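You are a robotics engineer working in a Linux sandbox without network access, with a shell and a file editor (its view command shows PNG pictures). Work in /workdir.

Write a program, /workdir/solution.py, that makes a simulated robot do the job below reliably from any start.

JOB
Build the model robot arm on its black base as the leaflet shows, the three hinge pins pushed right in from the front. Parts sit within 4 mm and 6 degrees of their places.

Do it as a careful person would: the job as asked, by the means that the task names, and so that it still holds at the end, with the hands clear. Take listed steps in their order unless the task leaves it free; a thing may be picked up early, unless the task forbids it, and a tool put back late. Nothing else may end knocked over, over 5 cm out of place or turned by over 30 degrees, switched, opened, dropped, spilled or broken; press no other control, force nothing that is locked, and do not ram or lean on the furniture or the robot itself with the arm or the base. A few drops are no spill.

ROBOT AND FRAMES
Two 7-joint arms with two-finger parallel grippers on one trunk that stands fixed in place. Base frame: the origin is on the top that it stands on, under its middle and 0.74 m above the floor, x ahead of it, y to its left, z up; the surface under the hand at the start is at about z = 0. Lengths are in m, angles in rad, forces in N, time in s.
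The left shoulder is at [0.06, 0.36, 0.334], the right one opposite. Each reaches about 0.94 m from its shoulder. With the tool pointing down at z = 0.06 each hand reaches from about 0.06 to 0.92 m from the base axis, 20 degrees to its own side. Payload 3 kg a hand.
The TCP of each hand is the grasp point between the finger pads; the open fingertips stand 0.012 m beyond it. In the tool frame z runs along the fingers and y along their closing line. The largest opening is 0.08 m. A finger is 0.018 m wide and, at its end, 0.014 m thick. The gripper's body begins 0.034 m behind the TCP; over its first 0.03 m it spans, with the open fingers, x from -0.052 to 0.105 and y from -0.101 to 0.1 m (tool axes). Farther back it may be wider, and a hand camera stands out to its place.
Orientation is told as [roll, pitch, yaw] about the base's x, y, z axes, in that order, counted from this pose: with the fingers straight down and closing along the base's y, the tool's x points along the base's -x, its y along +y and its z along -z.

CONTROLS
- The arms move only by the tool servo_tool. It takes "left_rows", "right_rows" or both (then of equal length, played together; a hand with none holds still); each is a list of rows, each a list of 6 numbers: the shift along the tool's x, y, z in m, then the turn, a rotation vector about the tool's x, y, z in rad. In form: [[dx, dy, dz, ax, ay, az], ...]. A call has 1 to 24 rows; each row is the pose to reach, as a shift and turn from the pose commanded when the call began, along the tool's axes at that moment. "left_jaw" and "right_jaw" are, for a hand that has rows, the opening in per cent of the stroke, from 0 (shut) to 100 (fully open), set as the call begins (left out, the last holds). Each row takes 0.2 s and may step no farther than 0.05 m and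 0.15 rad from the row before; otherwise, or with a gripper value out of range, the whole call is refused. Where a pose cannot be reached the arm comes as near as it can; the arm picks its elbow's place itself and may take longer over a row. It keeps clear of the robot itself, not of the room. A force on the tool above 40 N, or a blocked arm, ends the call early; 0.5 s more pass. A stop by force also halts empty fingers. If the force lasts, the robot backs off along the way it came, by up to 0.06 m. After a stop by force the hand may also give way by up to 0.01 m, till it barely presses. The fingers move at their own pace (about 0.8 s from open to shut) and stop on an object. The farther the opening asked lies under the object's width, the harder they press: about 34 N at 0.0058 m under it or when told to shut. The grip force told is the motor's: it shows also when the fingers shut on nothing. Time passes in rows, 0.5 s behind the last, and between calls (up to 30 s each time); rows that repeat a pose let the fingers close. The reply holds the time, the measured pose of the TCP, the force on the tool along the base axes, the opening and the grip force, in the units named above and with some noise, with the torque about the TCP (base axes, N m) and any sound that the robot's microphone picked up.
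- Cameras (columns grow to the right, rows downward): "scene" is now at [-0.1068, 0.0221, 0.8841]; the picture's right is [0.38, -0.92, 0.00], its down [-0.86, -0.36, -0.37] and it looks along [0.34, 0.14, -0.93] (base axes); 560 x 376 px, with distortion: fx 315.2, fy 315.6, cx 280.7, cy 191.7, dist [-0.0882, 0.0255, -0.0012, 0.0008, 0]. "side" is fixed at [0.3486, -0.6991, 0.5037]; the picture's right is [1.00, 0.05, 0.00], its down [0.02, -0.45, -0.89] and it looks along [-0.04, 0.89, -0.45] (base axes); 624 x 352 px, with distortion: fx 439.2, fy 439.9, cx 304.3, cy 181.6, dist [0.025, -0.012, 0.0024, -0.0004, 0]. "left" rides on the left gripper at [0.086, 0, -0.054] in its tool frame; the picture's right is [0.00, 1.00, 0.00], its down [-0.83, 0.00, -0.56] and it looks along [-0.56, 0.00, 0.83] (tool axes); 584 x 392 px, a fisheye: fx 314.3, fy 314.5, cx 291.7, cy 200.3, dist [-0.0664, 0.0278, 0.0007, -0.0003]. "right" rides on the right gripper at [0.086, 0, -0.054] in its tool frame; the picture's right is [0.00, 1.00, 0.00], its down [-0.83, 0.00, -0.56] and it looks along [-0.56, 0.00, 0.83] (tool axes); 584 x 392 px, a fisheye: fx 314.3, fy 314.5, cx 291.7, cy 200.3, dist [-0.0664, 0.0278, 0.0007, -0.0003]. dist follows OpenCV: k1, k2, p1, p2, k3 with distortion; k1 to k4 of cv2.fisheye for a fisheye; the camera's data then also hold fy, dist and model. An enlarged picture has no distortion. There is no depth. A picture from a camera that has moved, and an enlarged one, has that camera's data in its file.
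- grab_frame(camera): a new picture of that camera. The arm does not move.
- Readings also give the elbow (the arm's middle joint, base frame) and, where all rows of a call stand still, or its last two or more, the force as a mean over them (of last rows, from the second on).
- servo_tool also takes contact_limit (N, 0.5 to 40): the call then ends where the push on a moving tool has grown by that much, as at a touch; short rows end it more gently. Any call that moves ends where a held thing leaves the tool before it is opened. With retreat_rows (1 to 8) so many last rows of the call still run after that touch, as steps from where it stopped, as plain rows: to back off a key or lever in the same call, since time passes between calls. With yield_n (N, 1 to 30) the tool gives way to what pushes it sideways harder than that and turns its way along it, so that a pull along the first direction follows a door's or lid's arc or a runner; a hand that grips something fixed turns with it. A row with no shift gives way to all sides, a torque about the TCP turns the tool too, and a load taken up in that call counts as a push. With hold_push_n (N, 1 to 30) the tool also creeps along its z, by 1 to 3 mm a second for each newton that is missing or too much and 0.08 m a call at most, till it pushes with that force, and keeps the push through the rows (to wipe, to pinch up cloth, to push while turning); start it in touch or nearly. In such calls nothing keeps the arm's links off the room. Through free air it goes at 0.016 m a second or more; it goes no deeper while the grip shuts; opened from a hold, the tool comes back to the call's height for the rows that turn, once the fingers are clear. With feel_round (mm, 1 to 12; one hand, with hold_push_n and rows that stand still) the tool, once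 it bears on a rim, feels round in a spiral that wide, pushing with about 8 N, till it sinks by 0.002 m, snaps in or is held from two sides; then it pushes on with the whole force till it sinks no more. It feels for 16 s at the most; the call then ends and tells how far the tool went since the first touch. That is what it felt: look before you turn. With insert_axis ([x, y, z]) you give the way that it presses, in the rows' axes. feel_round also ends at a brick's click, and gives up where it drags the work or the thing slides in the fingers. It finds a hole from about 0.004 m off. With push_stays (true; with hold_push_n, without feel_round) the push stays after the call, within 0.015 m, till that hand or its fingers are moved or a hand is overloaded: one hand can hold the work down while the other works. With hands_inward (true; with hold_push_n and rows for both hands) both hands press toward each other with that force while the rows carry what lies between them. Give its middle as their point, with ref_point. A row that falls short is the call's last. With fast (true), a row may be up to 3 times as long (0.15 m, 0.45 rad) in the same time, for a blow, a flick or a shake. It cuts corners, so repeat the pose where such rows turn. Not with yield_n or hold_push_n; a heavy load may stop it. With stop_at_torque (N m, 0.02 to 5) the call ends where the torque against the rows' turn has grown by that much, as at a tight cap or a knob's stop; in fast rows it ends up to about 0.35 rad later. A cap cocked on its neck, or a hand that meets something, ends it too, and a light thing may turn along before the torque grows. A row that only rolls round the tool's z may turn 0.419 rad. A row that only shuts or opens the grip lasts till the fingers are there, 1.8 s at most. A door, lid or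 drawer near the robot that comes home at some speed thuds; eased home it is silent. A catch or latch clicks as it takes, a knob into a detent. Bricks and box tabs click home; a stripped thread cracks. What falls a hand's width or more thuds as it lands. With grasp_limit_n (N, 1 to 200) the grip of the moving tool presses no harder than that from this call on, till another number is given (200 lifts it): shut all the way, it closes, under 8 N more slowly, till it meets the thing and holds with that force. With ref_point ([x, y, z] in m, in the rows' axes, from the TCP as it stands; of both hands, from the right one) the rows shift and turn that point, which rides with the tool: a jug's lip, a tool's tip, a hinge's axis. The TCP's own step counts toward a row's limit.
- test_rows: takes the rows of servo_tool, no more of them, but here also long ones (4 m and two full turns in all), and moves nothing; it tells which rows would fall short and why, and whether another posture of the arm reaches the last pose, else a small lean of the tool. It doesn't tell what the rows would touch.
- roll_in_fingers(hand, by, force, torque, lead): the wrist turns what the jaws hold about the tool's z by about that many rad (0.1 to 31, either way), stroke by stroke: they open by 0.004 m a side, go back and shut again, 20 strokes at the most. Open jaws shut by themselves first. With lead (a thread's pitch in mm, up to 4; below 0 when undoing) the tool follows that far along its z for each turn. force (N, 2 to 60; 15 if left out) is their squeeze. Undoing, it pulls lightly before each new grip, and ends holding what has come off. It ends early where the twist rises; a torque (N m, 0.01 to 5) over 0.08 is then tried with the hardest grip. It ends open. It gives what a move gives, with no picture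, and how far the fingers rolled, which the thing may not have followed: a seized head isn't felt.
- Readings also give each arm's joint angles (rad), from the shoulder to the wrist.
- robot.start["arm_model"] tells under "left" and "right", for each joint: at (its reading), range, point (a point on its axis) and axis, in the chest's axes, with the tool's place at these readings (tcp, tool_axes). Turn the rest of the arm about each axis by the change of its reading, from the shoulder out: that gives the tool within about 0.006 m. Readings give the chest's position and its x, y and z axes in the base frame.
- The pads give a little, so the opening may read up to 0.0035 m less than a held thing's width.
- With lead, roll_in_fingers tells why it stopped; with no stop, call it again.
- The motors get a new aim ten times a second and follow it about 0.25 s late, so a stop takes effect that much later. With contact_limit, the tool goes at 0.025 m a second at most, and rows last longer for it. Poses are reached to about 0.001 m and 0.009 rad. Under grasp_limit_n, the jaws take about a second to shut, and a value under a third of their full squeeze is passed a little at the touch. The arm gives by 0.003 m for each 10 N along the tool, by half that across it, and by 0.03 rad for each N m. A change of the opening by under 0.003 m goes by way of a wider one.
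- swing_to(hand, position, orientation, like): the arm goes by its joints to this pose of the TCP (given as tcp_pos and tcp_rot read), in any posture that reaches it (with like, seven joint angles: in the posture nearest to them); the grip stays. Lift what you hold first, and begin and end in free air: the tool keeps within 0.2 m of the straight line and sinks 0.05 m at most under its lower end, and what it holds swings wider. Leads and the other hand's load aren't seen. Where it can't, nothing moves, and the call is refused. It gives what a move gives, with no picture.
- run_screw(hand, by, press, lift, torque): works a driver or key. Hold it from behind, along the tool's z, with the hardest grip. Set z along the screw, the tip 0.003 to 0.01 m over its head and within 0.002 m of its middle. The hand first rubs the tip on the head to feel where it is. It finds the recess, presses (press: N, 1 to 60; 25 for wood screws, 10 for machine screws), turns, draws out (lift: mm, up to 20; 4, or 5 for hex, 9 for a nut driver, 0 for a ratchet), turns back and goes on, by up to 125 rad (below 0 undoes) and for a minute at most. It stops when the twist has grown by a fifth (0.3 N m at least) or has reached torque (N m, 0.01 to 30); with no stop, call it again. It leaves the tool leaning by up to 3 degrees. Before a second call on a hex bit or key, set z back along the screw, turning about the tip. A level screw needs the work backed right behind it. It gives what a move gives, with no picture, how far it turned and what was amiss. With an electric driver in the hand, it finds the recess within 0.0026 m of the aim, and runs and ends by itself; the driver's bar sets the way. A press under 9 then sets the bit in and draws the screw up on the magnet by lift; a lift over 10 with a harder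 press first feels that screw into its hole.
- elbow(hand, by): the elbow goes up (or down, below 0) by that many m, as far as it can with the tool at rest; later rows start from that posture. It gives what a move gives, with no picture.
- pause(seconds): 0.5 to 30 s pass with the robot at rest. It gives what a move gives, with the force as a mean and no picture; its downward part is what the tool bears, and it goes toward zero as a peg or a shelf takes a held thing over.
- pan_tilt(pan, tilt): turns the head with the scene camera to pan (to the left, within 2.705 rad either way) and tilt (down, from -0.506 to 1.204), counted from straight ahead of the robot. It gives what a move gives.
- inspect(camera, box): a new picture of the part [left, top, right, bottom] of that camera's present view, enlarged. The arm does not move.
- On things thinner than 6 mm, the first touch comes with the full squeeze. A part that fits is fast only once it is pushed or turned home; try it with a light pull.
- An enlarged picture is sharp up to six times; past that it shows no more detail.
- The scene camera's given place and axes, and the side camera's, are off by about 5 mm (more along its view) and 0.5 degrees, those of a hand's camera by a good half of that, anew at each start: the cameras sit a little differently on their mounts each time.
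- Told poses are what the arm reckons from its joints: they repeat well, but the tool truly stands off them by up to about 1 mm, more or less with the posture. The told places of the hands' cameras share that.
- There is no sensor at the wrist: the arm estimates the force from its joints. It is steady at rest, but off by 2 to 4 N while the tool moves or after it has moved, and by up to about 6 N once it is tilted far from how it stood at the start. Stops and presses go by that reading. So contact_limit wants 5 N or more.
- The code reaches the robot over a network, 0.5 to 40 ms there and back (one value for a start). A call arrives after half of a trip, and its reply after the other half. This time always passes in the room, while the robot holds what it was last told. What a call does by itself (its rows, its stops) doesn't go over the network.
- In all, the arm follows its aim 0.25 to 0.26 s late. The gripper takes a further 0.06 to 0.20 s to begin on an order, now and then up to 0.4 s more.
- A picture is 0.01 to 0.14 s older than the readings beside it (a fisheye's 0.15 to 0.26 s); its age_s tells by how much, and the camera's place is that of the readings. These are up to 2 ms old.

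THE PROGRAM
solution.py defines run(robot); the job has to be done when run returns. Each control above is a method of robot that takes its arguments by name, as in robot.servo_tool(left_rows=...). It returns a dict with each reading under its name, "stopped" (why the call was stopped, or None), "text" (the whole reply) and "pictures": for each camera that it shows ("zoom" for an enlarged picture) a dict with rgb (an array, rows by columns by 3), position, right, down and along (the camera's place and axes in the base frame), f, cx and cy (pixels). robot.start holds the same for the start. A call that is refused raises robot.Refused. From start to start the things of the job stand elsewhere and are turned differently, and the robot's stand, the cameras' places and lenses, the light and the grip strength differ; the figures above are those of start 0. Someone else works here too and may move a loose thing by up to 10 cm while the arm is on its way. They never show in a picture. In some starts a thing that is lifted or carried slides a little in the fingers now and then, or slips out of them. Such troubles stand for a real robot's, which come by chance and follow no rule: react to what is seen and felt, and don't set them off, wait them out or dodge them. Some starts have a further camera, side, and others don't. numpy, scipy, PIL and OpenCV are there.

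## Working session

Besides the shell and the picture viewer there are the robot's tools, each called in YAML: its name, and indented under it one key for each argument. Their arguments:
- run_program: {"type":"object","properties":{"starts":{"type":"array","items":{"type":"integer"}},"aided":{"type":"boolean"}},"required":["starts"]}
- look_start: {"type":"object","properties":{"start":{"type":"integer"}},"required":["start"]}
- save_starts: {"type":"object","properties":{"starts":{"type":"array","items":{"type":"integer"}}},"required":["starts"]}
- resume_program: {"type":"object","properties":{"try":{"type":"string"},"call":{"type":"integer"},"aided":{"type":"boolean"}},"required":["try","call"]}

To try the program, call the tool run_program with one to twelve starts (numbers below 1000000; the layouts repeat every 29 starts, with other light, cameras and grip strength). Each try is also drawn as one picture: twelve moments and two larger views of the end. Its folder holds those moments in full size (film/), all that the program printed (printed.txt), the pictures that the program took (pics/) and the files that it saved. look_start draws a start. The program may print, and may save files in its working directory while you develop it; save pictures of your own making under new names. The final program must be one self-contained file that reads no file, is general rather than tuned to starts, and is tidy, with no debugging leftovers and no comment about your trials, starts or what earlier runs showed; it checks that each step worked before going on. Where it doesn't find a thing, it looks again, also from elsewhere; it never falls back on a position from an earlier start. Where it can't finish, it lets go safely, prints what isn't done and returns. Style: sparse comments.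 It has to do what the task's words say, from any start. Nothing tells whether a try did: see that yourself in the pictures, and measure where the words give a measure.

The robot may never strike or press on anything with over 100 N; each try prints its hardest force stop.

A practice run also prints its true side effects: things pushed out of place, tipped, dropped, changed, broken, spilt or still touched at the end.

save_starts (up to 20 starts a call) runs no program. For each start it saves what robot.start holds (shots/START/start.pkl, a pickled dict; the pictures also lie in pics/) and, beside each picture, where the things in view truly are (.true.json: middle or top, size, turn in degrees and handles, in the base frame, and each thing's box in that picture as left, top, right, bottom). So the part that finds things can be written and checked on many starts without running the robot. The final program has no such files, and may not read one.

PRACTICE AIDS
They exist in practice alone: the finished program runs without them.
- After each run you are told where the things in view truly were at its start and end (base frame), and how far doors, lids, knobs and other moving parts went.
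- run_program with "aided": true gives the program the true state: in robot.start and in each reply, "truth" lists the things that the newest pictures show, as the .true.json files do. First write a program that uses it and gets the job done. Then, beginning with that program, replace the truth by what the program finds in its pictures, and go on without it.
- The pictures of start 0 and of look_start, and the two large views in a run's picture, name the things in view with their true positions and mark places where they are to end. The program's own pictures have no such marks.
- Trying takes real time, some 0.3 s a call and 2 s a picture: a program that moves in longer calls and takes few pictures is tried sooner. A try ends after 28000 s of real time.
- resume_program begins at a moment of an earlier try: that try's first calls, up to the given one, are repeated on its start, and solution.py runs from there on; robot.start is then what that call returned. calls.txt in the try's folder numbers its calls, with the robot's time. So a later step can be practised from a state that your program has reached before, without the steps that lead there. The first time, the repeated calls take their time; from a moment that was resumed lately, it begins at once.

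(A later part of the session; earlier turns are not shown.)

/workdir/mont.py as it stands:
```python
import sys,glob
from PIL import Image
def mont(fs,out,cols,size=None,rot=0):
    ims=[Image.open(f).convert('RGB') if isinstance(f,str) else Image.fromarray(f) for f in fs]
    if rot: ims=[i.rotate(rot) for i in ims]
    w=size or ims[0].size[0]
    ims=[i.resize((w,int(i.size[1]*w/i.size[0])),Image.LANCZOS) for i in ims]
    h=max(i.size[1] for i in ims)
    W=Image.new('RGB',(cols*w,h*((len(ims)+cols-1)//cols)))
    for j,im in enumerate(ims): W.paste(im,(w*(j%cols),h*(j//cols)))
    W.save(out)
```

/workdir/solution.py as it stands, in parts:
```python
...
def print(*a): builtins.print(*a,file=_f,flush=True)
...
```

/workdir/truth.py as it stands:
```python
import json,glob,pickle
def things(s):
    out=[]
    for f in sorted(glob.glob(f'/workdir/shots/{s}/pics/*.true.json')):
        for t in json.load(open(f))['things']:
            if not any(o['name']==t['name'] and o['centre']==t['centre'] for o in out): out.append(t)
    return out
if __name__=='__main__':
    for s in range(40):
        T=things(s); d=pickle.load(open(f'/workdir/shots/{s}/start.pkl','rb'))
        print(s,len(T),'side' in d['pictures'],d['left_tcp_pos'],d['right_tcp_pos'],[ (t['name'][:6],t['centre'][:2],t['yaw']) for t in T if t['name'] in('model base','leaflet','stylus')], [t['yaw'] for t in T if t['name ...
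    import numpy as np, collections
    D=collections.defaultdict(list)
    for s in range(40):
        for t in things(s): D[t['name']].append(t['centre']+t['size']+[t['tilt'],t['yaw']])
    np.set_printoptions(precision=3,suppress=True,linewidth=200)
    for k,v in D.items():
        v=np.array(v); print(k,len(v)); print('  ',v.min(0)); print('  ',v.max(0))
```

View /workdir/pics/a.png

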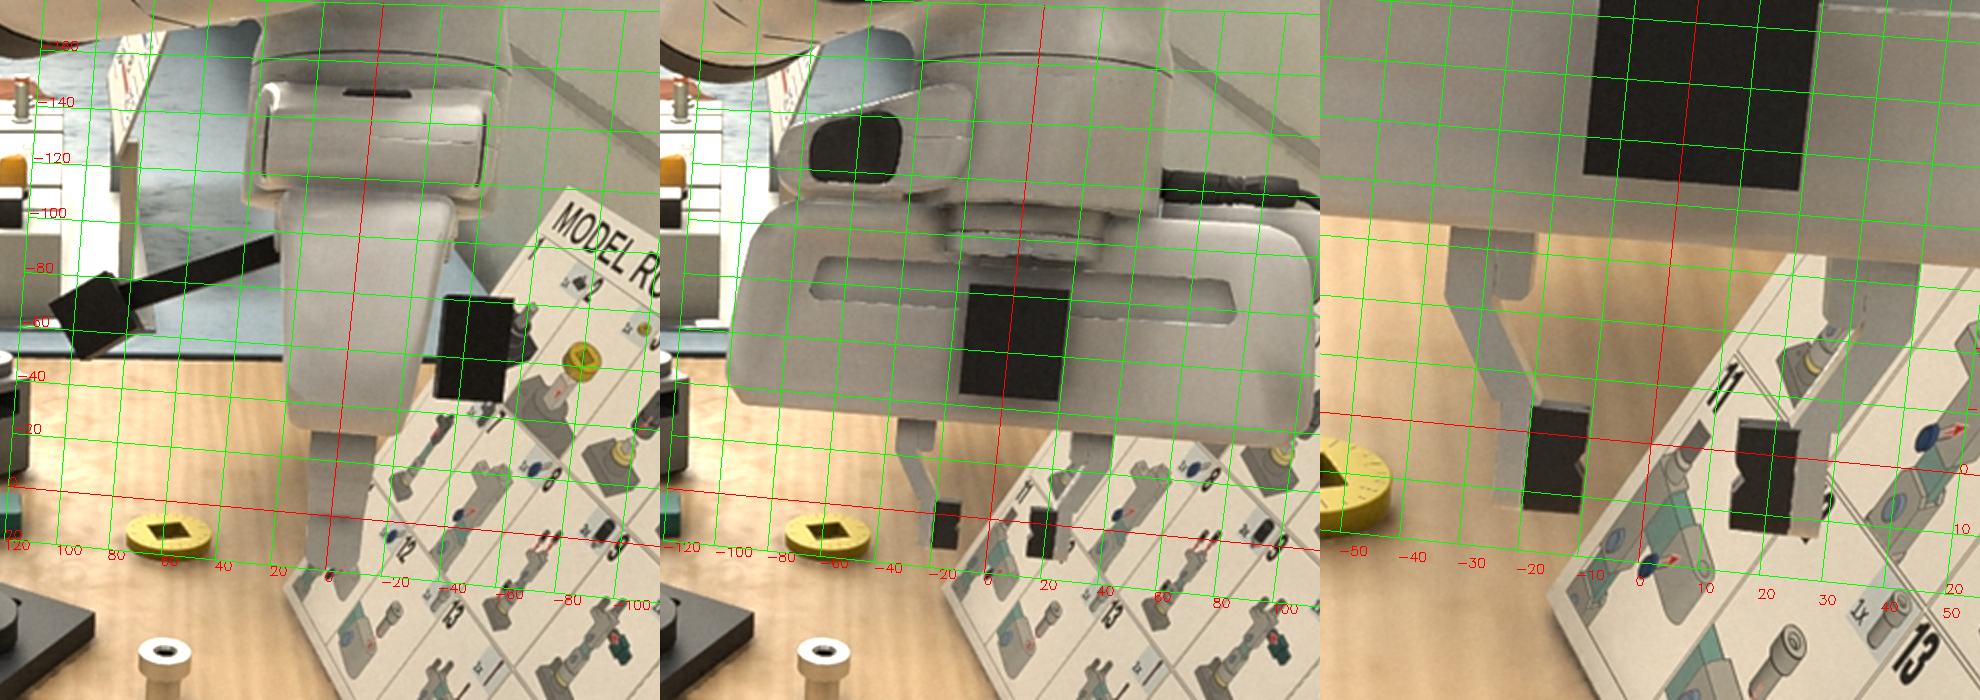

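```bash
mkdir -p /workdir/src /workdir/dev; cd /workdir
cat > src/a_geom.py <<'E'
"""Builds the model robot arm of the leaflet: find a part, plan a grip, measure it in the hand, fit it, check it."""
import itertools

import cv2
import numpy as np
from scipy.spatial import ConvexHull
from scipy.spatial.transform import Rotation

MM = 1e-3
DEG = np.pi / 180
EX, EY, EZ = np.eye(3)


# ---------------------------------------------------------------- geometry

def _plane_turn(angle, i, j):
    angle = np.asarray(angle, float)
    R = np.zeros(angle.shape + (3, 3))
    R[..., 3 - i - j, 3 - i - j] = 1
    R[..., i, i] = R[..., j, j] = np.cos(angle)
    R[..., j, i] = np.sin(angle)
    R[..., i, j] = -np.sin(angle)
    return R


def rx(angle):
    return _plane_turn(angle, 1, 2)


def ry(angle):
    return _plane_turn(angle, 2, 0)


def rz(angle):
    return _plane_turn(angle, 0, 1)


def unit(v):
    return v / (np.linalg.norm(v, axis=-1, keepdims=True) + 1e-12)


def dot(a, b):
    return np.einsum("...i,...i->...", a, b)


def turn(rotvec):
    return Rotation.from_rotvec(rotvec).as_matrix()


def rotvec(R):
    return Rotation.from_matrix(R).as_rotvec()


def swing_between(a, b):
    axis = np.cross(a, b)
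    if np.linalg.norm(axis) < 1e-9:
        axis = np.cross(a, np.eye(3)[np.argmin(abs(a))])
    return turn(unit(axis) * np.arccos(np.clip(a @ b, -1, 1)))


def pose(R=None, p=(0, 0, 0)):
    T = np.eye(4)
    if R is not None:
        T[:3, :3] = R
    T[:3, 3] = p
    return T


def inv(T):
    return pose(T[:3, :3].T, -T[:3, :3].T @ T[:3, 3])


def apply(T, points):
    return points @ T[:3, :3].T + T[:3, 3]


def shifted(T, v):
    return pose(T[:3, :3], T[:3, 3] + v)


def twisted(T, twist, about):
    R = turn(twist[3:])
    return pose(R @ T[:3, :3], about + R @ (T[:3, 3] - about) + twist[:3])


def twist_to(A, B, about):
    """The twist about a point that takes pose A to pose B."""
    D = B @ inv(A)
    return np.r_[apply(D, about) - about, rotvec(D[:3, :3])]


def blend(A, B, t):
    R = A[:3, :3] @ turn(t * rotvec(A[:3, :3].T @ B[:3, :3]))
    return pose(R, A[:3, 3] + t * (B[:3, 3] - A[:3, 3]))


def gap(A, B):
    return np.linalg.norm(A[:3, 3] - B[:3, 3]), np.linalg.norm(rotvec(A[:3, :3].T @ B[:3, :3]))


def heading(T):
    return np.arctan2(T[1, 0], T[0, 0])


# ---------------------------------------------------------------- shapes (given in mm)

class Solid:
    """A convex piece of a part."""

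    def __init__(self, corners, colour=None, bevel=0.0):
        self.colour, self.bevel = colour, bevel * MM
        self.hull = ConvexHull(np.asarray(corners, float) * MM)
        self.corners = self.hull.points[self.hull.vertices]
        self.planes = self.hull.equations[np.unique(self.hull.equations.round(6), axis=0, return_index=True)[1]]
        self.middle = (self.corners.min(0) + self.corners.max(0)) / 2
        self.radius = np.linalg.norm(self.corners - self.middle, axis=1).max()

    def edges(self):
        hull = self.hull
        for i, (corners, others) in enumerate(zip(hull.simplices, hull.neighbors)):
            for k, j in enumerate(others):
                n1, n2 = hull.equations[i, :3], hull.equations[j, :3]
                if j > i and n1 @ n2 < 1 - 1e-6:
                    a, b = hull.points[np.delete(corners, k)]
                    yield a, b, n1, n2

    def hides(self, points, eye):
        ray = eye - points
        along = np.clip(dot(self.middle - points, ray) / dot(ray, ray), 0, 1)
        near = np.linalg.norm(points + along[:, None] * ray - self.middle, axis=1) < self.radius + MM
        out = points[near] @ self.planes[:, :3].T + self.planes[:, 3] - 0.08 * MM
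        rate = ray[near] @ self.planes[:, :3].T
        t = -out / np.where(abs(rate) < 1e-12, 1e-12, rate)
        hidden = np.zeros(len(points), bool)
        hidden[near] = np.where(rate < 0, t, 0).max(1, initial=0) < np.where(rate >= 0, t, 1).min(1, initial=1)
        return hidden

    def distance(self, points):
        return (points @ self.planes[:, :3].T + self.planes[:, 3]).max(-1)


def box(x, y, z, colour=None, bevel=0.0):
    x, y, z = (v if isinstance(v, tuple) else (-v, v) for v in (x, y, z))
    return Solid(list(itertools.product(x, y, z)), colour, bevel)


def circle(radius, sides=40):
    a = (np.arange(sides) + 0.5) * 2 * np.pi / sides
    return radius * (1 + (np.pi / sides) ** 2 / 3) * np.c_[np.cos(a), np.sin(a)]


def rectangle(u, v, cut=0.0):
    (u0, u1), (v0, v1) = (w if isinstance(w, tuple) else (-w, w) for w in (u, v))
    if not cut:
        return np.array([(u0, v0), (u1, v0), (u1, v1), (u0, v1)], float)
    return np.array([(u0 + cut, v0), (u1 - cut, v0), (u1, v0 + cut), (u1, v1 - cut),
                     (u1 - cut, v1), (u0 + cut, v1), (u0, v1 - cut), (u0, v0 + cut)], float)


def lift(outline, axis, level):
    return np.insert(np.asarray(outline, float), axis, level, axis=1)


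def prism(outline, axis, levels, colour=None, bevel=0.0):
    return Solid(np.vstack([lift(outline, axis, level) for level in levels]), colour, bevel)


def lathe(profile, colour=None, bevel=0.0):
    return Solid(np.vstack([lift(circle(r), 2, z) for r, z in profile]), colour, bevel)


def mouth(outline, axis, level, side, hosts=(0,), steep=0.2):
    """The rim of a hole in the face of the host solids that looks along one axis."""
    return lift(outline, axis, level) * MM, side * np.eye(3)[axis], hosts, steep


class Shape:
    """Convex solids and hole rims, with points sampled along all their edges."""

    def __init__(self, solids, mouths=(), spacing=1.0 * MM):
        self.solids, self.mouths = solids, mouths
        self.corners = np.vstack([s.corners for s in solids])
        self.corners = self.corners[ConvexHull(self.corners).vertices]
        self.middle = (self.corners.min(0) + self.corners.max(0)) / 2
        self.radius = np.linalg.norm(self.corners - self.middle, axis=1).max()
        rows = []

        def add(a, b, n1, n2, bevel, hosts, steep, rim):
            length = np.linalg.norm(b - a)
            trim = bevel if length > 6 * MM else 0
            n = max(1, round((length - 2 * trim) / spacing))
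            along = (b - a) / length
            points = a + along * (trim + (np.arange(n)[:, None] + 0.5) / n * (length - 2 * trim))
            rest = np.r_[along, n1, n2, bevel, sum(1 << h for h in hosts), steep, rim, length / n]
            rows.append(np.c_[points, np.tile(rest, (n, 1))])

        for k, solid in enumerate(solids):
            for edge in solid.edges():
                add(*edge, solid.bevel, (k,), 0.12, -1)
        for k, (outline, normal, hosts, steep) in enumerate(mouths):
            for a, b in zip(outline, np.roll(outline, 1, axis=0)):
                add(a, b, normal, normal, 0.0, hosts, steep, k)
        rows = np.vstack(rows)
        hosts = rows[:, 13].astype(int)
        for k, solid in enumerate(solids):
            keep = (solid.distance(rows[:, :3]) > 0.08 * MM) | (hosts >> k & 1 > 0)
            rows, hosts = rows[keep], hosts[keep]
        self.points, self.tangent, self.n1, self.n2 = (rows[:, i:i + 3].copy() for i in (0, 3, 6, 9))
        self.bevel, self.steep, self.length = rows[:, 12], rows[:, 14], rows[:, 16]
        self.hosts, self.rim = hosts, rows[:, 15].astype(int)
        self.bend = dot(self.n1, self.n2)
        self.luck = (np.arange(len(rows)) * 0.6180339887) % 1

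    def hides(self, points, eye):
        return np.any([s.hides(points, eye) for s in self.solids], axis=0)

    def distance(self, points):
        return np.min([s.distance(points) for s in self.solids], axis=0)

    def outline(self, eye, spacing):
        """Edge points seen from eye: place, tangent, outward normal (zero on inner edges) and rim number."""
        i = np.flatnonzero(self.luck * spacing < self.length)
        view = unit(eye - self.points[i])
        f1, f2 = dot(view, self.n1[i]), dot(view, self.n2[i])
        contour = f1 * f2 < 0
        inner = (np.minimum(f1, f2) > self.steep[i]) & ((self.bend[i] < 0.85) | (self.rim[i] >= 0))
        keep = contour | inner
        i, view, contour = i[keep], view[keep], contour[keep]
        mean = self.n1[i] + self.n2[i]
        across = unit(np.cross(self.tangent[i], view))
        across *= np.sign(dot(across, mean))[:, None]
        normal = np.where(contour[:, None], across, unit(mean))
        points = self.points[i] + self.bevel[i, None] * (normal - mean / (1 + self.bend[i, None]))
        seen = np.ones(len(i), bool)
        for k, solid in enumerate(self.solids):
            test = seen & (self.hosts[i] >> k & 1 == 0)
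            seen[test] = ~solid.hides(self.points[i[test]], eye)
        return points[seen], self.tangent[i[seen]], (normal * contour[:, None])[seen], self.rim[i[seen]]
E
cat > src/c_vision.py <<'E'


# ---------------------------------------------------------------- pictures and edge fitting

class Picture:
    """An undistorted picture with its camera's pose."""

    def __init__(self, rgb, T, f, centre):
        self.rgb, self.T, self.f, self.centre = rgb, T, f, np.asarray(centre, float)
        self.size = np.array(rgb.shape[1::-1])
        self.levels = {}

    @property
    def eye(self):
        return self.T[:3, 3]

    def project(self, points):
        v = (points - self.eye) @ self.T[:3, :3]
        return self.f * v[..., :2] / np.maximum(v[..., 2:], 1e-3) + self.centre

    def rays(self, pixels):
        v = (np.asarray(pixels, float) - self.centre) / self.f
        return np.concatenate([v, np.ones_like(v[..., :1])], -1) @ self.T[:3, :3].T

    def ground(self, pixels, height=0.0):
        ray = self.rays(pixels)
        return self.eye + ray * (height - self.eye[2]) / np.minimum(ray[..., 2:], -1e-3)

    def shows(self, points, border=3):
        uv = self.project(points)
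        return ((uv > border) & (uv < self.size - 1 - border)).all(-1)

    def pixel(self, point):
        return (point - self.eye) @ self.T[:3, 2] / self.f

    def gradients(self, blur):
        if blur not in self.levels:
            smooth = cv2.GaussianBlur(self.rgb.astype(np.float32), (0, 0), blur)
            gx, gy = (cv2.Sobel(smooth, cv2.CV_32F, a, 1 - a, scale=blur / 3.2) for a in (1, 0))
            floor = np.percentile(np.linalg.norm(gx[::5, ::5], axis=2), 40)
            self.levels[blur] = gx, gy, 1.0 + 1.5 * floor
        return self.levels[blur]


def sample(image, uv):
    uv = np.asarray(uv, np.float32)
    return cv2.remap(image, uv[..., 0], uv[..., 1], cv2.INTER_LINEAR, borderMode=cv2.BORDER_REPLICATE)


class Edges:
    """A shape's visible edge points in one picture, each with the picture's edges found across it."""

    def __init__(self, picture, shape, T, reach, hiders=(), count=500):
        self.picture = picture
        self.pixel = picture.pixel(apply(T, shape.middle))
        spacing = max(3 * self.pixel, shape.radius * 16 / count)
        local, tangent, outward, rim = shape.outline(apply(inv(T), picture.eye), spacing)
        points = apply(T, local)
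        seen = picture.shows(points)
        for other, place in hiders:
            seen[seen] = ~other.hides(apply(inv(place), points[seen]), apply(inv(place), picture.eye))
        along = picture.project(points + MM * tangent @ T[:3, :3].T) - picture.project(points)
        seen &= np.linalg.norm(along, axis=1) > 0.25 * MM / self.pixel
        self.local, self.rim, points, along = local[seen], rim[seen], points[seen], unit(along[seen])
        self.uv, self.normal = picture.project(points), along[:, ::-1] * [1, -1]
        self.side = np.sign(dot(picture.project(points + MM * outward[seen] @ T[:3, :3].T) - self.uv, self.normal))
        self.found = self.weight = np.zeros((len(points), 4))
        if len(points):
            self.search(along, max(reach / self.pixel, 4.0))

    def search(self, along, reach):
        blur = 1.0 if reach < 12 else 1.6 if reach < 30 else 2.6
        gx, gy, floor = self.picture.gradients(blur)
        step = 0.8 * blur
        offsets = np.arange(-int(reach / step) - 1, int(reach / step) + 2) * step
        line = self.uv[:, None] + offsets[:, None] * self.normal[:, None]
        gx, gy = (sum(sample(g, line + k * blur * along[:, None]) for k in (-1.5, 0, 1.5)) / 3 for g in (gx, gy))
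        nx, ny = self.normal.T[:, :, None, None].astype(np.float32)
        across = np.linalg.norm(gx * nx + gy * ny, axis=2)
        clean = np.maximum(across - 1.5 * np.linalg.norm(gx * ny - gy * nx, axis=2) - 0.5 * floor, 0)
        a, b, c = across[:, :-2], across[:, 1:-1], across[:, 2:]
        strength = np.where((b > a) & (b >= c), clean[:, 1:-1], 0)
        place = offsets[1:-1] + step * 0.5 * (c - a) / np.maximum(2 * b - a - c, 1e-6)
        best = np.argsort(-strength, axis=1)[:, :5]
        strength, self.found = np.take_along_axis(strength, best, 1), np.take_along_axis(place, best, 1)
        self.weight = strength / (strength + 2 * floor) * (0.4 + 0.6 * strength / (strength.max(1, keepdims=True) + 1e-6))

    def match(self, T, sigma):
        """Offset in m from each point to its likely edge, and how sure that is."""
        now = dot(self.picture.project(apply(T, self.local)) - self.uv, self.normal)
        miss = (self.found - now[:, None]) * self.pixel
        weight = self.weight * np.exp(-0.5 * (miss / max(sigma, 1.1 * self.pixel)) ** 2)
        total = weight.sum(1)
        return (weight * miss).sum(1) / (total + 1e-9), total / (total + 0.15)

    def slopes(self, T, about):
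        points = apply(T, self.local)
        R = self.picture.T[:3, :3]
        v = (points - self.picture.eye) @ R
        g = np.c_[self.normal, -dot(self.normal, v[:, :2]) / v[:, 2]] @ R.T * (self.picture.f * self.pixel / v[:, 2:])
        return np.c_[g, np.cross(points - about, g)]


def spread(shift, angle, axes=None):
    """Information matrix of a pose known to within shift (mm) and angle (degrees) along the given axes."""
    A = np.kron(np.eye(2), np.eye(3) if axes is None else axes)
    return A @ np.diag(np.r_[np.ones(3) * shift * MM, np.ones(3) * angle * DEG] ** -2) @ A.T


class Fit:
    """Fits a shape's edges to pictures; views are pairs of a picture and what may hide the shape in it."""

    def __init__(self, shape, T, views, prior, reach=4 * MM, about=None, count=500, finest=0.0):
        self.shape, self.T = shape, T
        self.about = apply(T, shape.middle) if about is None else about
        while True:
            self.edges = [Edges(picture, shape, self.T, reach, hiders, count) for picture, hiders in views]
            pixel = min(e.pixel for e in self.edges)
            for sigma in np.geomspace(reach / 2, reach / 5, 5):
                self.step(T, prior, sigma)
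            if reach <= max(4.5 * pixel, finest):
                break
            reach /= 2.2
        self.tolerance = max(0.3 * MM, 1.1 * pixel, finest / 3)
        self.seen = sum(len(e.local) for e in self.edges)
        self.score = self.support(lambda e: e.rim > -2)

    def step(self, start, prior, sigma):
        self.info, pull = np.zeros((6, 6)), np.zeros(6)
        for e in self.edges:
            miss, sure = e.match(self.T, sigma)
            J = e.slopes(self.T, self.about)
            # neighbouring points err alike, so many of them count for little more than a few
            weight = sure * 25 / max(len(miss), 100) / max(0.15 * MM, 0.6 * e.pixel, 0.3 * sigma) ** 2
            self.info += (J * weight[:, None]).T @ J
            pull += J.T @ (weight * miss)
        move = np.linalg.solve(self.info + prior, pull - prior @ twist_to(start, self.T, self.about))
        self.T = twisted(self.T, move, self.about)

    def support(self, choose):
        """The share of the chosen edge points that lie on an edge of the picture."""
        sure = np.concatenate([e.match(self.T, self.tolerance)[1][choose(e)] for e in self.edges])
        return float(np.minimum(sure / 0.6, 1).mean()) if len(sure) > 5 else 0.0
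E
cat > dev/dims.py <<'E'
import sys,pickle,json; sys.path.insert(0,'/workdir')
exec(open('/workdir/src/a_geom.py').read()); exec(open('/workdir/src/c_vision.py').read())
from truth import things
from mont import mont
from scipy.spatial import cKDTree
np.set_printoptions(precision=2,suppress=True,linewidth=200)
def load(f):
    c=json.load(open(f[:-3]+'json')); R=Rotation.from_matrix(np.array([c['right'],c['down'],c['along']]).T).as_matrix()
    return Picture(cv2.imread(f)[...,::-1].copy(),pose(R,c['position']),c['f'],(c['cx'],c['cy']))
def draw(e,T,tol=0.3e-3,scale=1):
    im=cv2.resize(e.picture.rgb,None,fx=scale,fy=scale,interpolation=cv2.INTER_CUBIC); im=(255*(im/255.)**0.75).astype(np.uint8); m,s=e.match(T,tol)
    for u,k in zip(e.picture.project(apply(T,e.local)),s): cv2.circle(im,tuple(int(x) for x in ((u+.5)*scale-.5)*16),16,(0,255,0) if k>0.4 else (255,0,0),-1,cv2.LINE_AA,4)
    return im
D={
'model base':(dict(x0=-72,x1=60,hy=50,h=16,r=32,hb=34,p=13,hx=-54,hr=6.5),lambda x0,x1,hy,h,r,hb,p,hx,hr:Shape([box((x0,x1),hy,(0,h),bevel=.6),lathe([(r,h-1),(r,hb)],bevel=.6),box(p,p,(hb-1,64),bevel=1)],[mouth(circle(hr)+[hx,0],2,h,1)]),lambda:([6,0,-32],None)),
'turret':(dict(r=31,hd=24,hx=24,hy=20,c=6,px=18.7,py=10.7,hz=52,hr=4.6,e=64),lambda r,hd,hx,hy,c,px,py,hz,hr,e:Shape([lathe([(r,0),(r,hd)],bevel=.8),box(hx,hy,(hd-1,e),bevel=.6)]+[prism([(-hx,hd-1),(hx,hd-1),(hx,70-c),(hx-c,70),(c-hx,70),(-hx,70-c)],1,(s*py,s*hy),bevel=.6) for s in(-1,1)],[mouth(circle(hr)+[0,hz],1,s*hy,s,(1,2,3)) for s in(-1,1)]+[mouth(rectangle(px,py+.3),2,e,1,(1,))]),lambda:([0,0,-35],None)),
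'lower arm':(dict(hx=18,hy=10,c=2,h=31,hr=4.6),lambda hx,hy,c,h,hr:Shape([prism(rectangle(hx,55,c),1,(-hy,hy),bevel=1)],[mouth(circle(hr)+[0,t*h],1,s*hy,s) for s in(-1,1) for t in(-1,1)]),lambda:([0,0,0],rx(np.pi/2))),
'elbow housing':(dict(hx=24,hy=20,h=78,c=4,r=16,s0=52,s1=66,sy=16,sc=4,mx=-54,mr=6.5,hz=16,hr=4.6),lambda hx,hy,h,c,r,s0,s1,sy,sc,mx,mr,hz,hr:Shape([prism([(-hx,c),(c-hx,0),(hx-c,0),(hx,c),(hx,h),(-hx,h)],1,(-hy,hy),bevel=.6),lathe([(r,h-1),(r,90)],bevel=.8),prism([(-hx+1,-sy),(-hx+1,sy),(-70+sc,sy),(-70,sy-sc),(-70,sc-sy),(-70+sc,-sy)],2,(s0,s1),bevel=.8)],[mouth(circle(hr)+[0,hz],1,s*hy,s) for s in(-1,1)]+[mouth(circle(mr),2,90,1,(1,)),mouth(circle(mr)+[mx,0],2,s1,1,(2,))]),lambda:([23,0,-45],None)),
'forearm':(dict(b0=-21,b1=21,hb=16,ty=10,tz=12,hx=37,hr=4.6,bev=3,tb=1),lambda b0,b1,hb,ty,tz,hx,hr,bev,tb:Shape([box((b0,b1),hb,hb,bevel=bev),box(53,ty,tz,bevel=tb)],[mouth(circle(hr)+[hx,0],1,s*ty,s,(1,)) for s in(-1,1)]),lambda:([0,0,0],None)),
'wrist housing':(dict(hy=20,hz=18,cx=52,r=10.5,hx=16,hr=4.6),lambda hy,hz,cx,r,hx,hr:Shape([prism(np.r_[circle(hy)+[52,0],[(0,hy),(0,-hy)]],2,(-hz,hz),bevel=.6)],[mouth(circle(hr)+[hx,0],1,s*hy,s) for s in(-1,1)]+[mouth(circle(r)+[cx,0],2,hz,1)]),lambda:([-36,0,0],None)),
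'axis motor':(dict(r=14,c=2,z0=10,z1=15,rp=6,rt=4,zt=3),lambda r,c,z0,z1,rp,rt,zt:Shape([lathe([(r,z0),(r,40-c),(r-c,40)]),lathe([(rt,0),(rp,zt),(rp,z0+1)])],[mouth(circle(r),2,z1,1,(0,))]),lambda:([0,0,-20],None)),
'tool flange':(dict(r=15,z0=24,rs=10,c=1.5,r1=7.5,t=.8),lambda r,z0,rs,c,r1,t:Shape([lathe([(r,z0),(r,36-t),(r-t,36)]),lathe([(rs-c,0),(rs,c),(rs,z0+1)])],[mouth(circle(r1),2,36,1)]),lambda:([0,0,-18],None)),
'hinge pin':(dict(r=9,h=13,c=1.2,rs=4,zt=6,rt=1.3),lambda r,h,c,rs,zt,rt:Shape([lathe([(r-c,56),(r,56-c),(r,56-h)]),lathe([(rt,0),(rs,zt),(rs,57-h)])]),lambda:([0,0,-28],rx(np.pi/2))),
'stylus':(dict(r=7,h=18,c=2,rs=5),lambda r,h,c,rs:Shape([lathe([(r-c,84),(r,84-c),(r,84-h)]),lathe([(rs,32),(rs,85-h)])]),lambda:([0,0,-42],None)),
}
S=pickle.load(open('/workdir/shots7.pkl','rb'))
if __name__=='__main__':
  ims=[]
  for name in sys.argv[1:]:
    name=[k for k in D if k.startswith(name)][0]
    par,make,off=D[name]; par={k:float(v) for k,v in par.items()}; pics=[]; Ts=[]
    for n,s,l,f in S:
        if n!=name: continue
        t=[t for t in things(s) if t['name']==n][0]; o,R=off()
        pics.append(load(f)); Ts.append(pose(rz(t['yaw']*DEG)@(np.eye(3) if R is None else R),t['centre'])@pose(None,np.array(o)*MM))
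    T0=list(Ts); keys=list(par)
    for it in range(7):
        sh=make(**par); pert=[make(**{**par,k:par[k]+0.2}) for k in keys]
        H=np.eye(len(keys))*3; g=np.zeros(len(keys)); fits=[]
        reach=[5,4,3,2,1.5,1,1][it]*MM
        for i,p in enumerate(pics):
            pr=spread(3,0.4); pr[5,5]=spread(3,1)[5,5]
            F=Fit(sh,T0[i],[(p,())],pr,8*MM,count=1000,finest=reach); fits.append(F); e=F.edges[0]; miss,sure=e.match(F.T,reach/2.5)
            J=e.slopes(F.T,F.about)*1e-3; uv=p.project(apply(F.T,e.local)); cols=[]
            for q in pert:
                X,Tn,_,_=q.outline(apply(inv(F.T),p.eye),0); u2=p.project(apply(F.T,X)); t2=unit(p.project(apply(F.T,X+Tn*MM))-u2)
                _,j=cKDTree(u2).query(uv); n2=t2[j][:,::-1]*[1,-1]; cs=dot(n2,e.normal); nn=unit(n2*np.sign(cs)[:,None]+e.normal)
                d=dot(u2[j]-uv,nn)*e.pixel*1e3/0.2; cols.append(np.where((abs(cs)>.95)&(abs(d)<1.6),d,0))
            B=np.array(cols).T; w=sure/0.3**2*0.3; J=J*1e3; J[:,3:]*=1e3
            Hp=(J*w[:,None]).T@J+pr*np.outer(*[np.r_[[1e-3]*3,[1]*3]]*2); Hx=(J*w[:,None]).T@B
            H+=(B*w[:,None]).T@B-Hx.T@np.linalg.solve(Hp,Hx); g+=B.T@(w*miss*1e3)
        d=np.linalg.solve(H,g)
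        for k,x in zip(keys,d): par[k]+=np.clip(x,-2,2)
    print(name,{k:round(float(v),2) for k,v in par.items()}); print('  sd',np.sqrt(np.diag(np.linalg.inv(H)))); print('  score',np.array([F.score for F in fits]))
    ims+=[draw(F.edges[0],F.T) for F in fits]
  mont(ims[:15],'/workdir/pics/a.png',5,400)
E
time python3 dev/dims.py turret elbow
```

```text
turret {'r': 29.97, 'hd': 25.85, 'hx': 22.09, 'hy': 19.21, 'c': 5.83, 'px': 17.79, 'py': 9.89, 'hz': 50.72, 'hr': 4.31, 'e': 63.8}
  sd [0.07 0.08 0.07 0.05 0.05 0.07 0.07 0.15 0.09 0.07]
  score [0.97 0.98 0.97 0.98 0.98 0.98]
elbow housing {'hx': 23.93, 'hy': 19.83, 'h': 78.09, 'c': 5.35, 'r': 15.81, 's0': 47.05, 's1': 56.22, 'sy': 15.84, 'sc': 3.78, 'mx': -53.12, 'mr': 6.71, 'hz': 18.58, 'hr': 4.41}
  sd [0.03 0.03 0.05 0.17 0.03 0.18 0.08 0.03 0.07 0.07 0.03 0.15 0.1 ]
  score [1.   0.93 0.92 0.86 0.99 0.92 0.86]
real	0m6.407s
user	0m6.201s
sys	0m0.311s
```

View /workdir/pics/a.png

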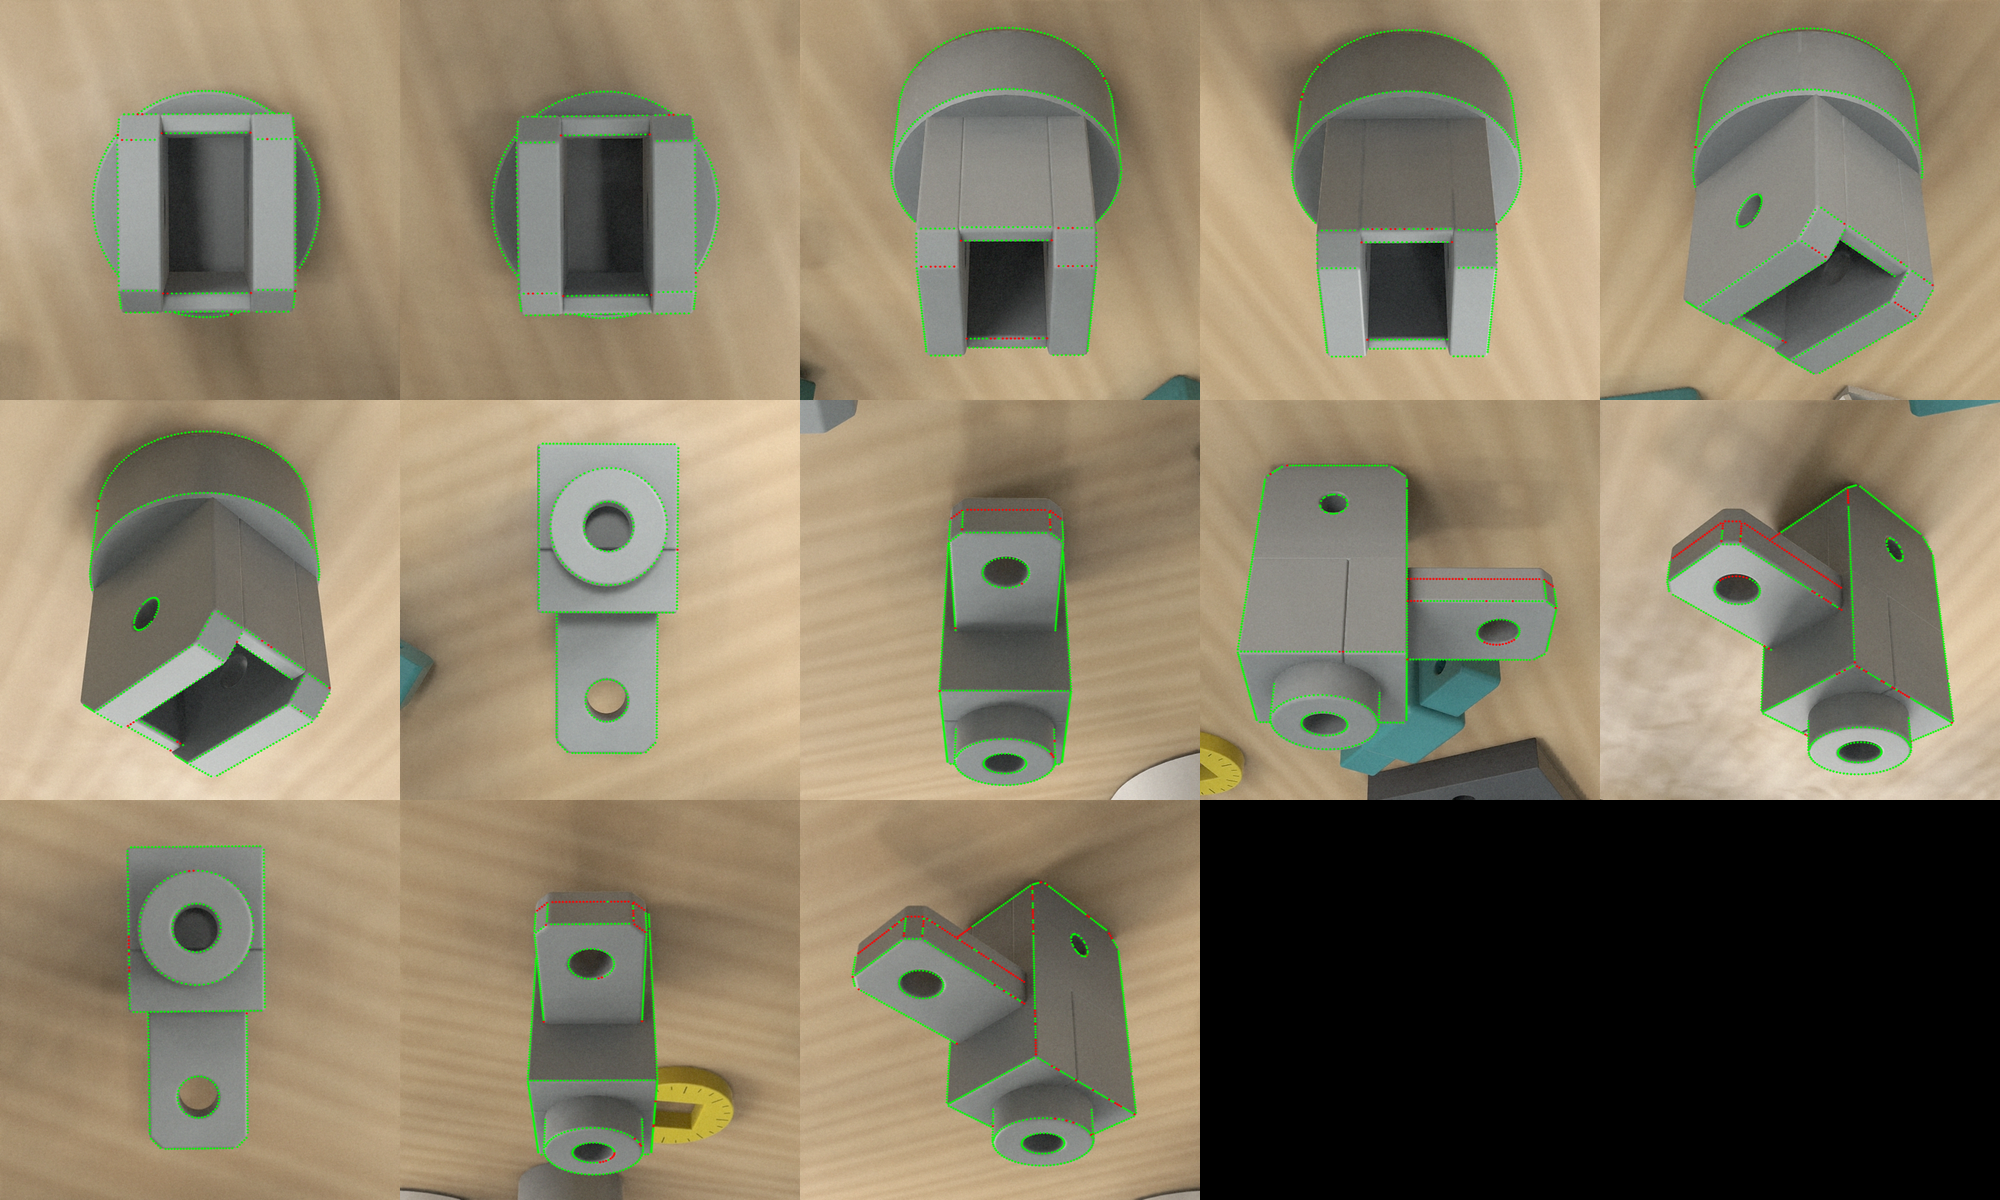

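```bash
cd /workdir; cat > dev/bundle.py <<'E'
from dims import *
D['elbow housing'][0].update(s0=42,s1=56,hz=18); D['turret'][0].update(hx=23,hd=26,hz=51)
import importlib
if len(sys.argv)>1: exec(open(sys.argv[1]).read())
par={n:{k:float(v) for k,v in D[n][0].items()} for n in D}
views=[]; obj={}; cam={}
for n,s,l,f in S:
    t=[t for t in things(s) if t['name']==n][0]; o,R=D[n][2]()
    T=pose(rz(t['yaw']*DEG)@(np.eye(3) if R is None else R),t['centre'])@pose(None,np.array(o)*MM)
    obj.setdefault((s,n),[T,T]); h=(s,n in('turret','lower arm','elbow housing')); cam.setdefault(h,np.eye(4)); views.append((n,(s,n),h,load(f)))
idx={}; N=0
for k in [(n,p) for n in par for p in par[n]]: idx[k]=N; N+=1
for k in list(obj)+list(cam): idx[k]=N; N+=6
for it,reach in enumerate([5,5,4,3,2,2,1.5,1,1,1]):
    H=np.zeros((N,N)); g=np.zeros(N); fits=[]; res=[]
    sh={n:D[n][1](**par[n]) for n in D}; pert={n:[D[n][1](**{**par[n],k:par[n][k]+0.2}) for k in par[n]] for n in D}
    for n in par:
        for k in par[n]: H[idx[n,k],idx[n,k]]+=3
    for k,(T,T0) in obj.items():
        P=spread([.5,.5,.3],[.05,.05,.4]) if k[1] not in('hinge pin','stylus') else spread(.5,1); i=idx[k]; c=apply(T,sh[k[1]].middle); H[i:i+6,i:i+6]+=P; g[i:i+6]-=P@twist_to(T0,T,c)
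    for k,C in cam.items():
        P=spread(3,.3); i=idx[k]; H[i:i+6,i:i+6]+=P; g[i:i+6]-=P@twist_to(np.eye(4),C,np.zeros(3))
    for n,ok,h,p0 in views:
        p=Picture(p0.rgb,p0.T@cam[h],p0.f,p0.centre); p.levels=p0.levels; T=obj[ok][0]; c=apply(T,sh[n].middle)
        F=Fit(sh[n],T,[(p,())],spread(3,.4) if it<3 else spread(.7,.15),(8 if it<3 else 3)*MM,count=1000,finest=reach*MM); fits.append(F); e=F.edges[0]; miss,sure=e.match(F.T,reach*MM/2.5)
        J=e.slopes(F.T,c); uv=p.project(apply(F.T,e.local)); cols=[]
        for q in pert[n]:
            X,Tn,_,_=q.outline(apply(inv(F.T),p.eye),0); u2=p.project(apply(F.T,X)); t2=unit(p.project(apply(F.T,X+Tn*MM))-u2)
            _,j=cKDTree(u2).query(uv); n2=t2[j][:,::-1]*[1,-1]; cs=dot(n2,e.normal); nn=unit(n2*np.sign(cs)[:,None]+e.normal)
            d=dot(u2[j]-uv,nn)*e.pixel*1e3/0.2; cols.append(np.where((abs(cs)>.95)&(abs(d)<1.6),d,0))
        B=np.array(cols).T*MM; w=sure/(0.2*MM)**2*0.2; dv=twist_to(T,F.T,c); miss=miss+J@dv; res.append(dv)
        Rc=p0.T[:3,:3]; arm=c-p0.eye; M=np.zeros((6,6)); M[:3,:3]=-Rc; M[3:,3:]=-Rc; M[:3,3:]=np.cross(np.eye(3),arm)@Rc
        A=np.c_[B,J,J@M,J]; Hl=(A*w[:,None]).T@A; gl=A.T@(w*miss); Hl[-6:,-6:]+=spread(.4,.06)
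        X=np.linalg.solve(Hl[-6:,-6:],Hl[-6:,:-6]); gl=gl[:-6]-X.T@gl[-6:]; Hl=Hl[:-6,:-6]-Hl[:-6,-6:]@X
        ii=np.r_[[idx[n,k] for k in par[n]],idx[ok]+np.arange(6),idx[h]+np.arange(6)]; H[np.ix_(ii,ii)]+=Hl; g[ii]+=gl
    d=np.linalg.solve(H,g)
    for n in par:
        for k in par[n]: par[n][k]+=np.clip(d[idx[n,k]],-2,2)
    for k in obj: obj[k][0]=twisted(obj[k][0],d[idx[k]:idx[k]+6],apply(obj[k][0],sh[k[1]].middle))
    for k in cam: cam[k]=twisted(cam[k],d[idx[k]:idx[k]+6],np.zeros(3))
for n in par: print(n,{k:round(float(v),2) for k,v in par[n].items()},np.array([F.score for F,v in zip(fits,views) if v[0]==n]))
for k in cam: print(k,twist_to(np.eye(4),cam[k],np.zeros(3))/np.r_[[MM]*3,[DEG]*3])
print('view residual rms',np.sqrt((np.array(res)**2).mean(0))/np.r_[[MM]*3,[DEG]*3])
print('obj z',np.array([(T[2,3]-T0[2,3])*1e3 for T,T0 in obj.values()]))
sel=[13,14,15,16,37,18,19,40,42,7,21,23,24,26,49]
mont([draw(fits[i].edges[0],fits[i].T) for i in sel],'/workdir/pics/a.png',5,400)
E
time python3 dev/bundle.py
```

```text
model base {'x0': -72.28, 'x1': 59.99, 'hy': 50.06, 'h': 17.87, 'r': 32.72, 'hb': 35.24, 'p': 11.67, 'hx': -52.31, 'hr': 6.61} [1.   1.   0.96 0.94 0.98 1.   0.99 0.96 0.94]
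turret {'r': 30.93, 'hd': 25.3, 'hx': 22.99, 'hy': 19.89, 'c': 6.03, 'px': 18.55, 'py': 10.25, 'hz': 50.46, 'hr': 4.43, 'e': 63.82} [0.97 0.98 0.97 0.98 0.97 0.98]
lower arm {'hx': 17.86, 'hy': 10.35, 'c': 0.91, 'h': 31.13, 'hr': 4.77} [0.98 0.99 0.94 0.98 0.98 0.99 0.93]
elbow housing {'hx': 23.92, 'hy': 19.83, 'h': 78.09, 'c': 5.24, 'r': 15.76, 's0': 42.15, 's1': 56.09, 'sy': 15.88, 'sc': 3.94, 'mx': -53.16, 'mr': 6.74, 'hz': 18.34, 'hr': 4.45} [1.   0.97 0.96 0.93 0.99 0.97 0.93]
forearm {'b0': -23.3, 'b1': 20.73, 'hb': 15.93, 'ty': 10.11, 'tz': 10.93, 'hx': 36.4, 'hr': 4.32, 'bev': 3.71, 'tb': 2.07} [0.86 1.   0.99 0.97 0.99]
wrist housing {'hy': 20.15, 'hz': 18.22, 'cx': 53.94, 'r': 10.5, 'hx': 15.91, 'hr': 4.57} [0.99 1.  ]
axis motor {'r': 14.09, 'c': 1.4, 'z0': 10.82, 'z1': 16.66, 'rp': 5.94, 'rt': 2.56, 'zt': 2.61} [0.74 0.77 0.75]
tool flange {'r': 14.82, 'z0': 24.72, 'rs': 9.91, 'c': 2.17, 'r1': 5.41, 't': -0.17} [1.   0.92 0.9 ]
hinge pin {'r': 8.98, 'h': 12.41, 'c': 0.17, 'rs': 3.38, 'zt': 5.29, 'rt': 1.47} [0.94 0.83 0.95 0.86 0.92 0.81 0.91]
stylus {'r': 6.94, 'h': 17.72, 'c': 1.71, 'rs': 4.94} [0.82]
(4, True) [-0.84 -3.73  7.59 -0.37 -0.15 -0.06]
(4, False) [ 0.32  0.43 -0.23  0.02  0.06  0.23]
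(24, True) [ 2.78 -1.97  1.77 -0.32 -0.22 -0.19]
(24, False) [-0.77 -1.7  -1.03  0.23  0.14 -0.12]
view residual rms [0.29 0.41 0.39 0.08 0.06 0.05]
obj z [ 0.36 -0.22  0.07  0.12 -0.62  0.34 -0.1  -0.51  0.72 -0.22  0.14  0.16 -0.28 -0.13 -0.17 -0.06  1.17  0.17]
real	0m19.707s
user	0m23.827s
sys	0m1.183s
```

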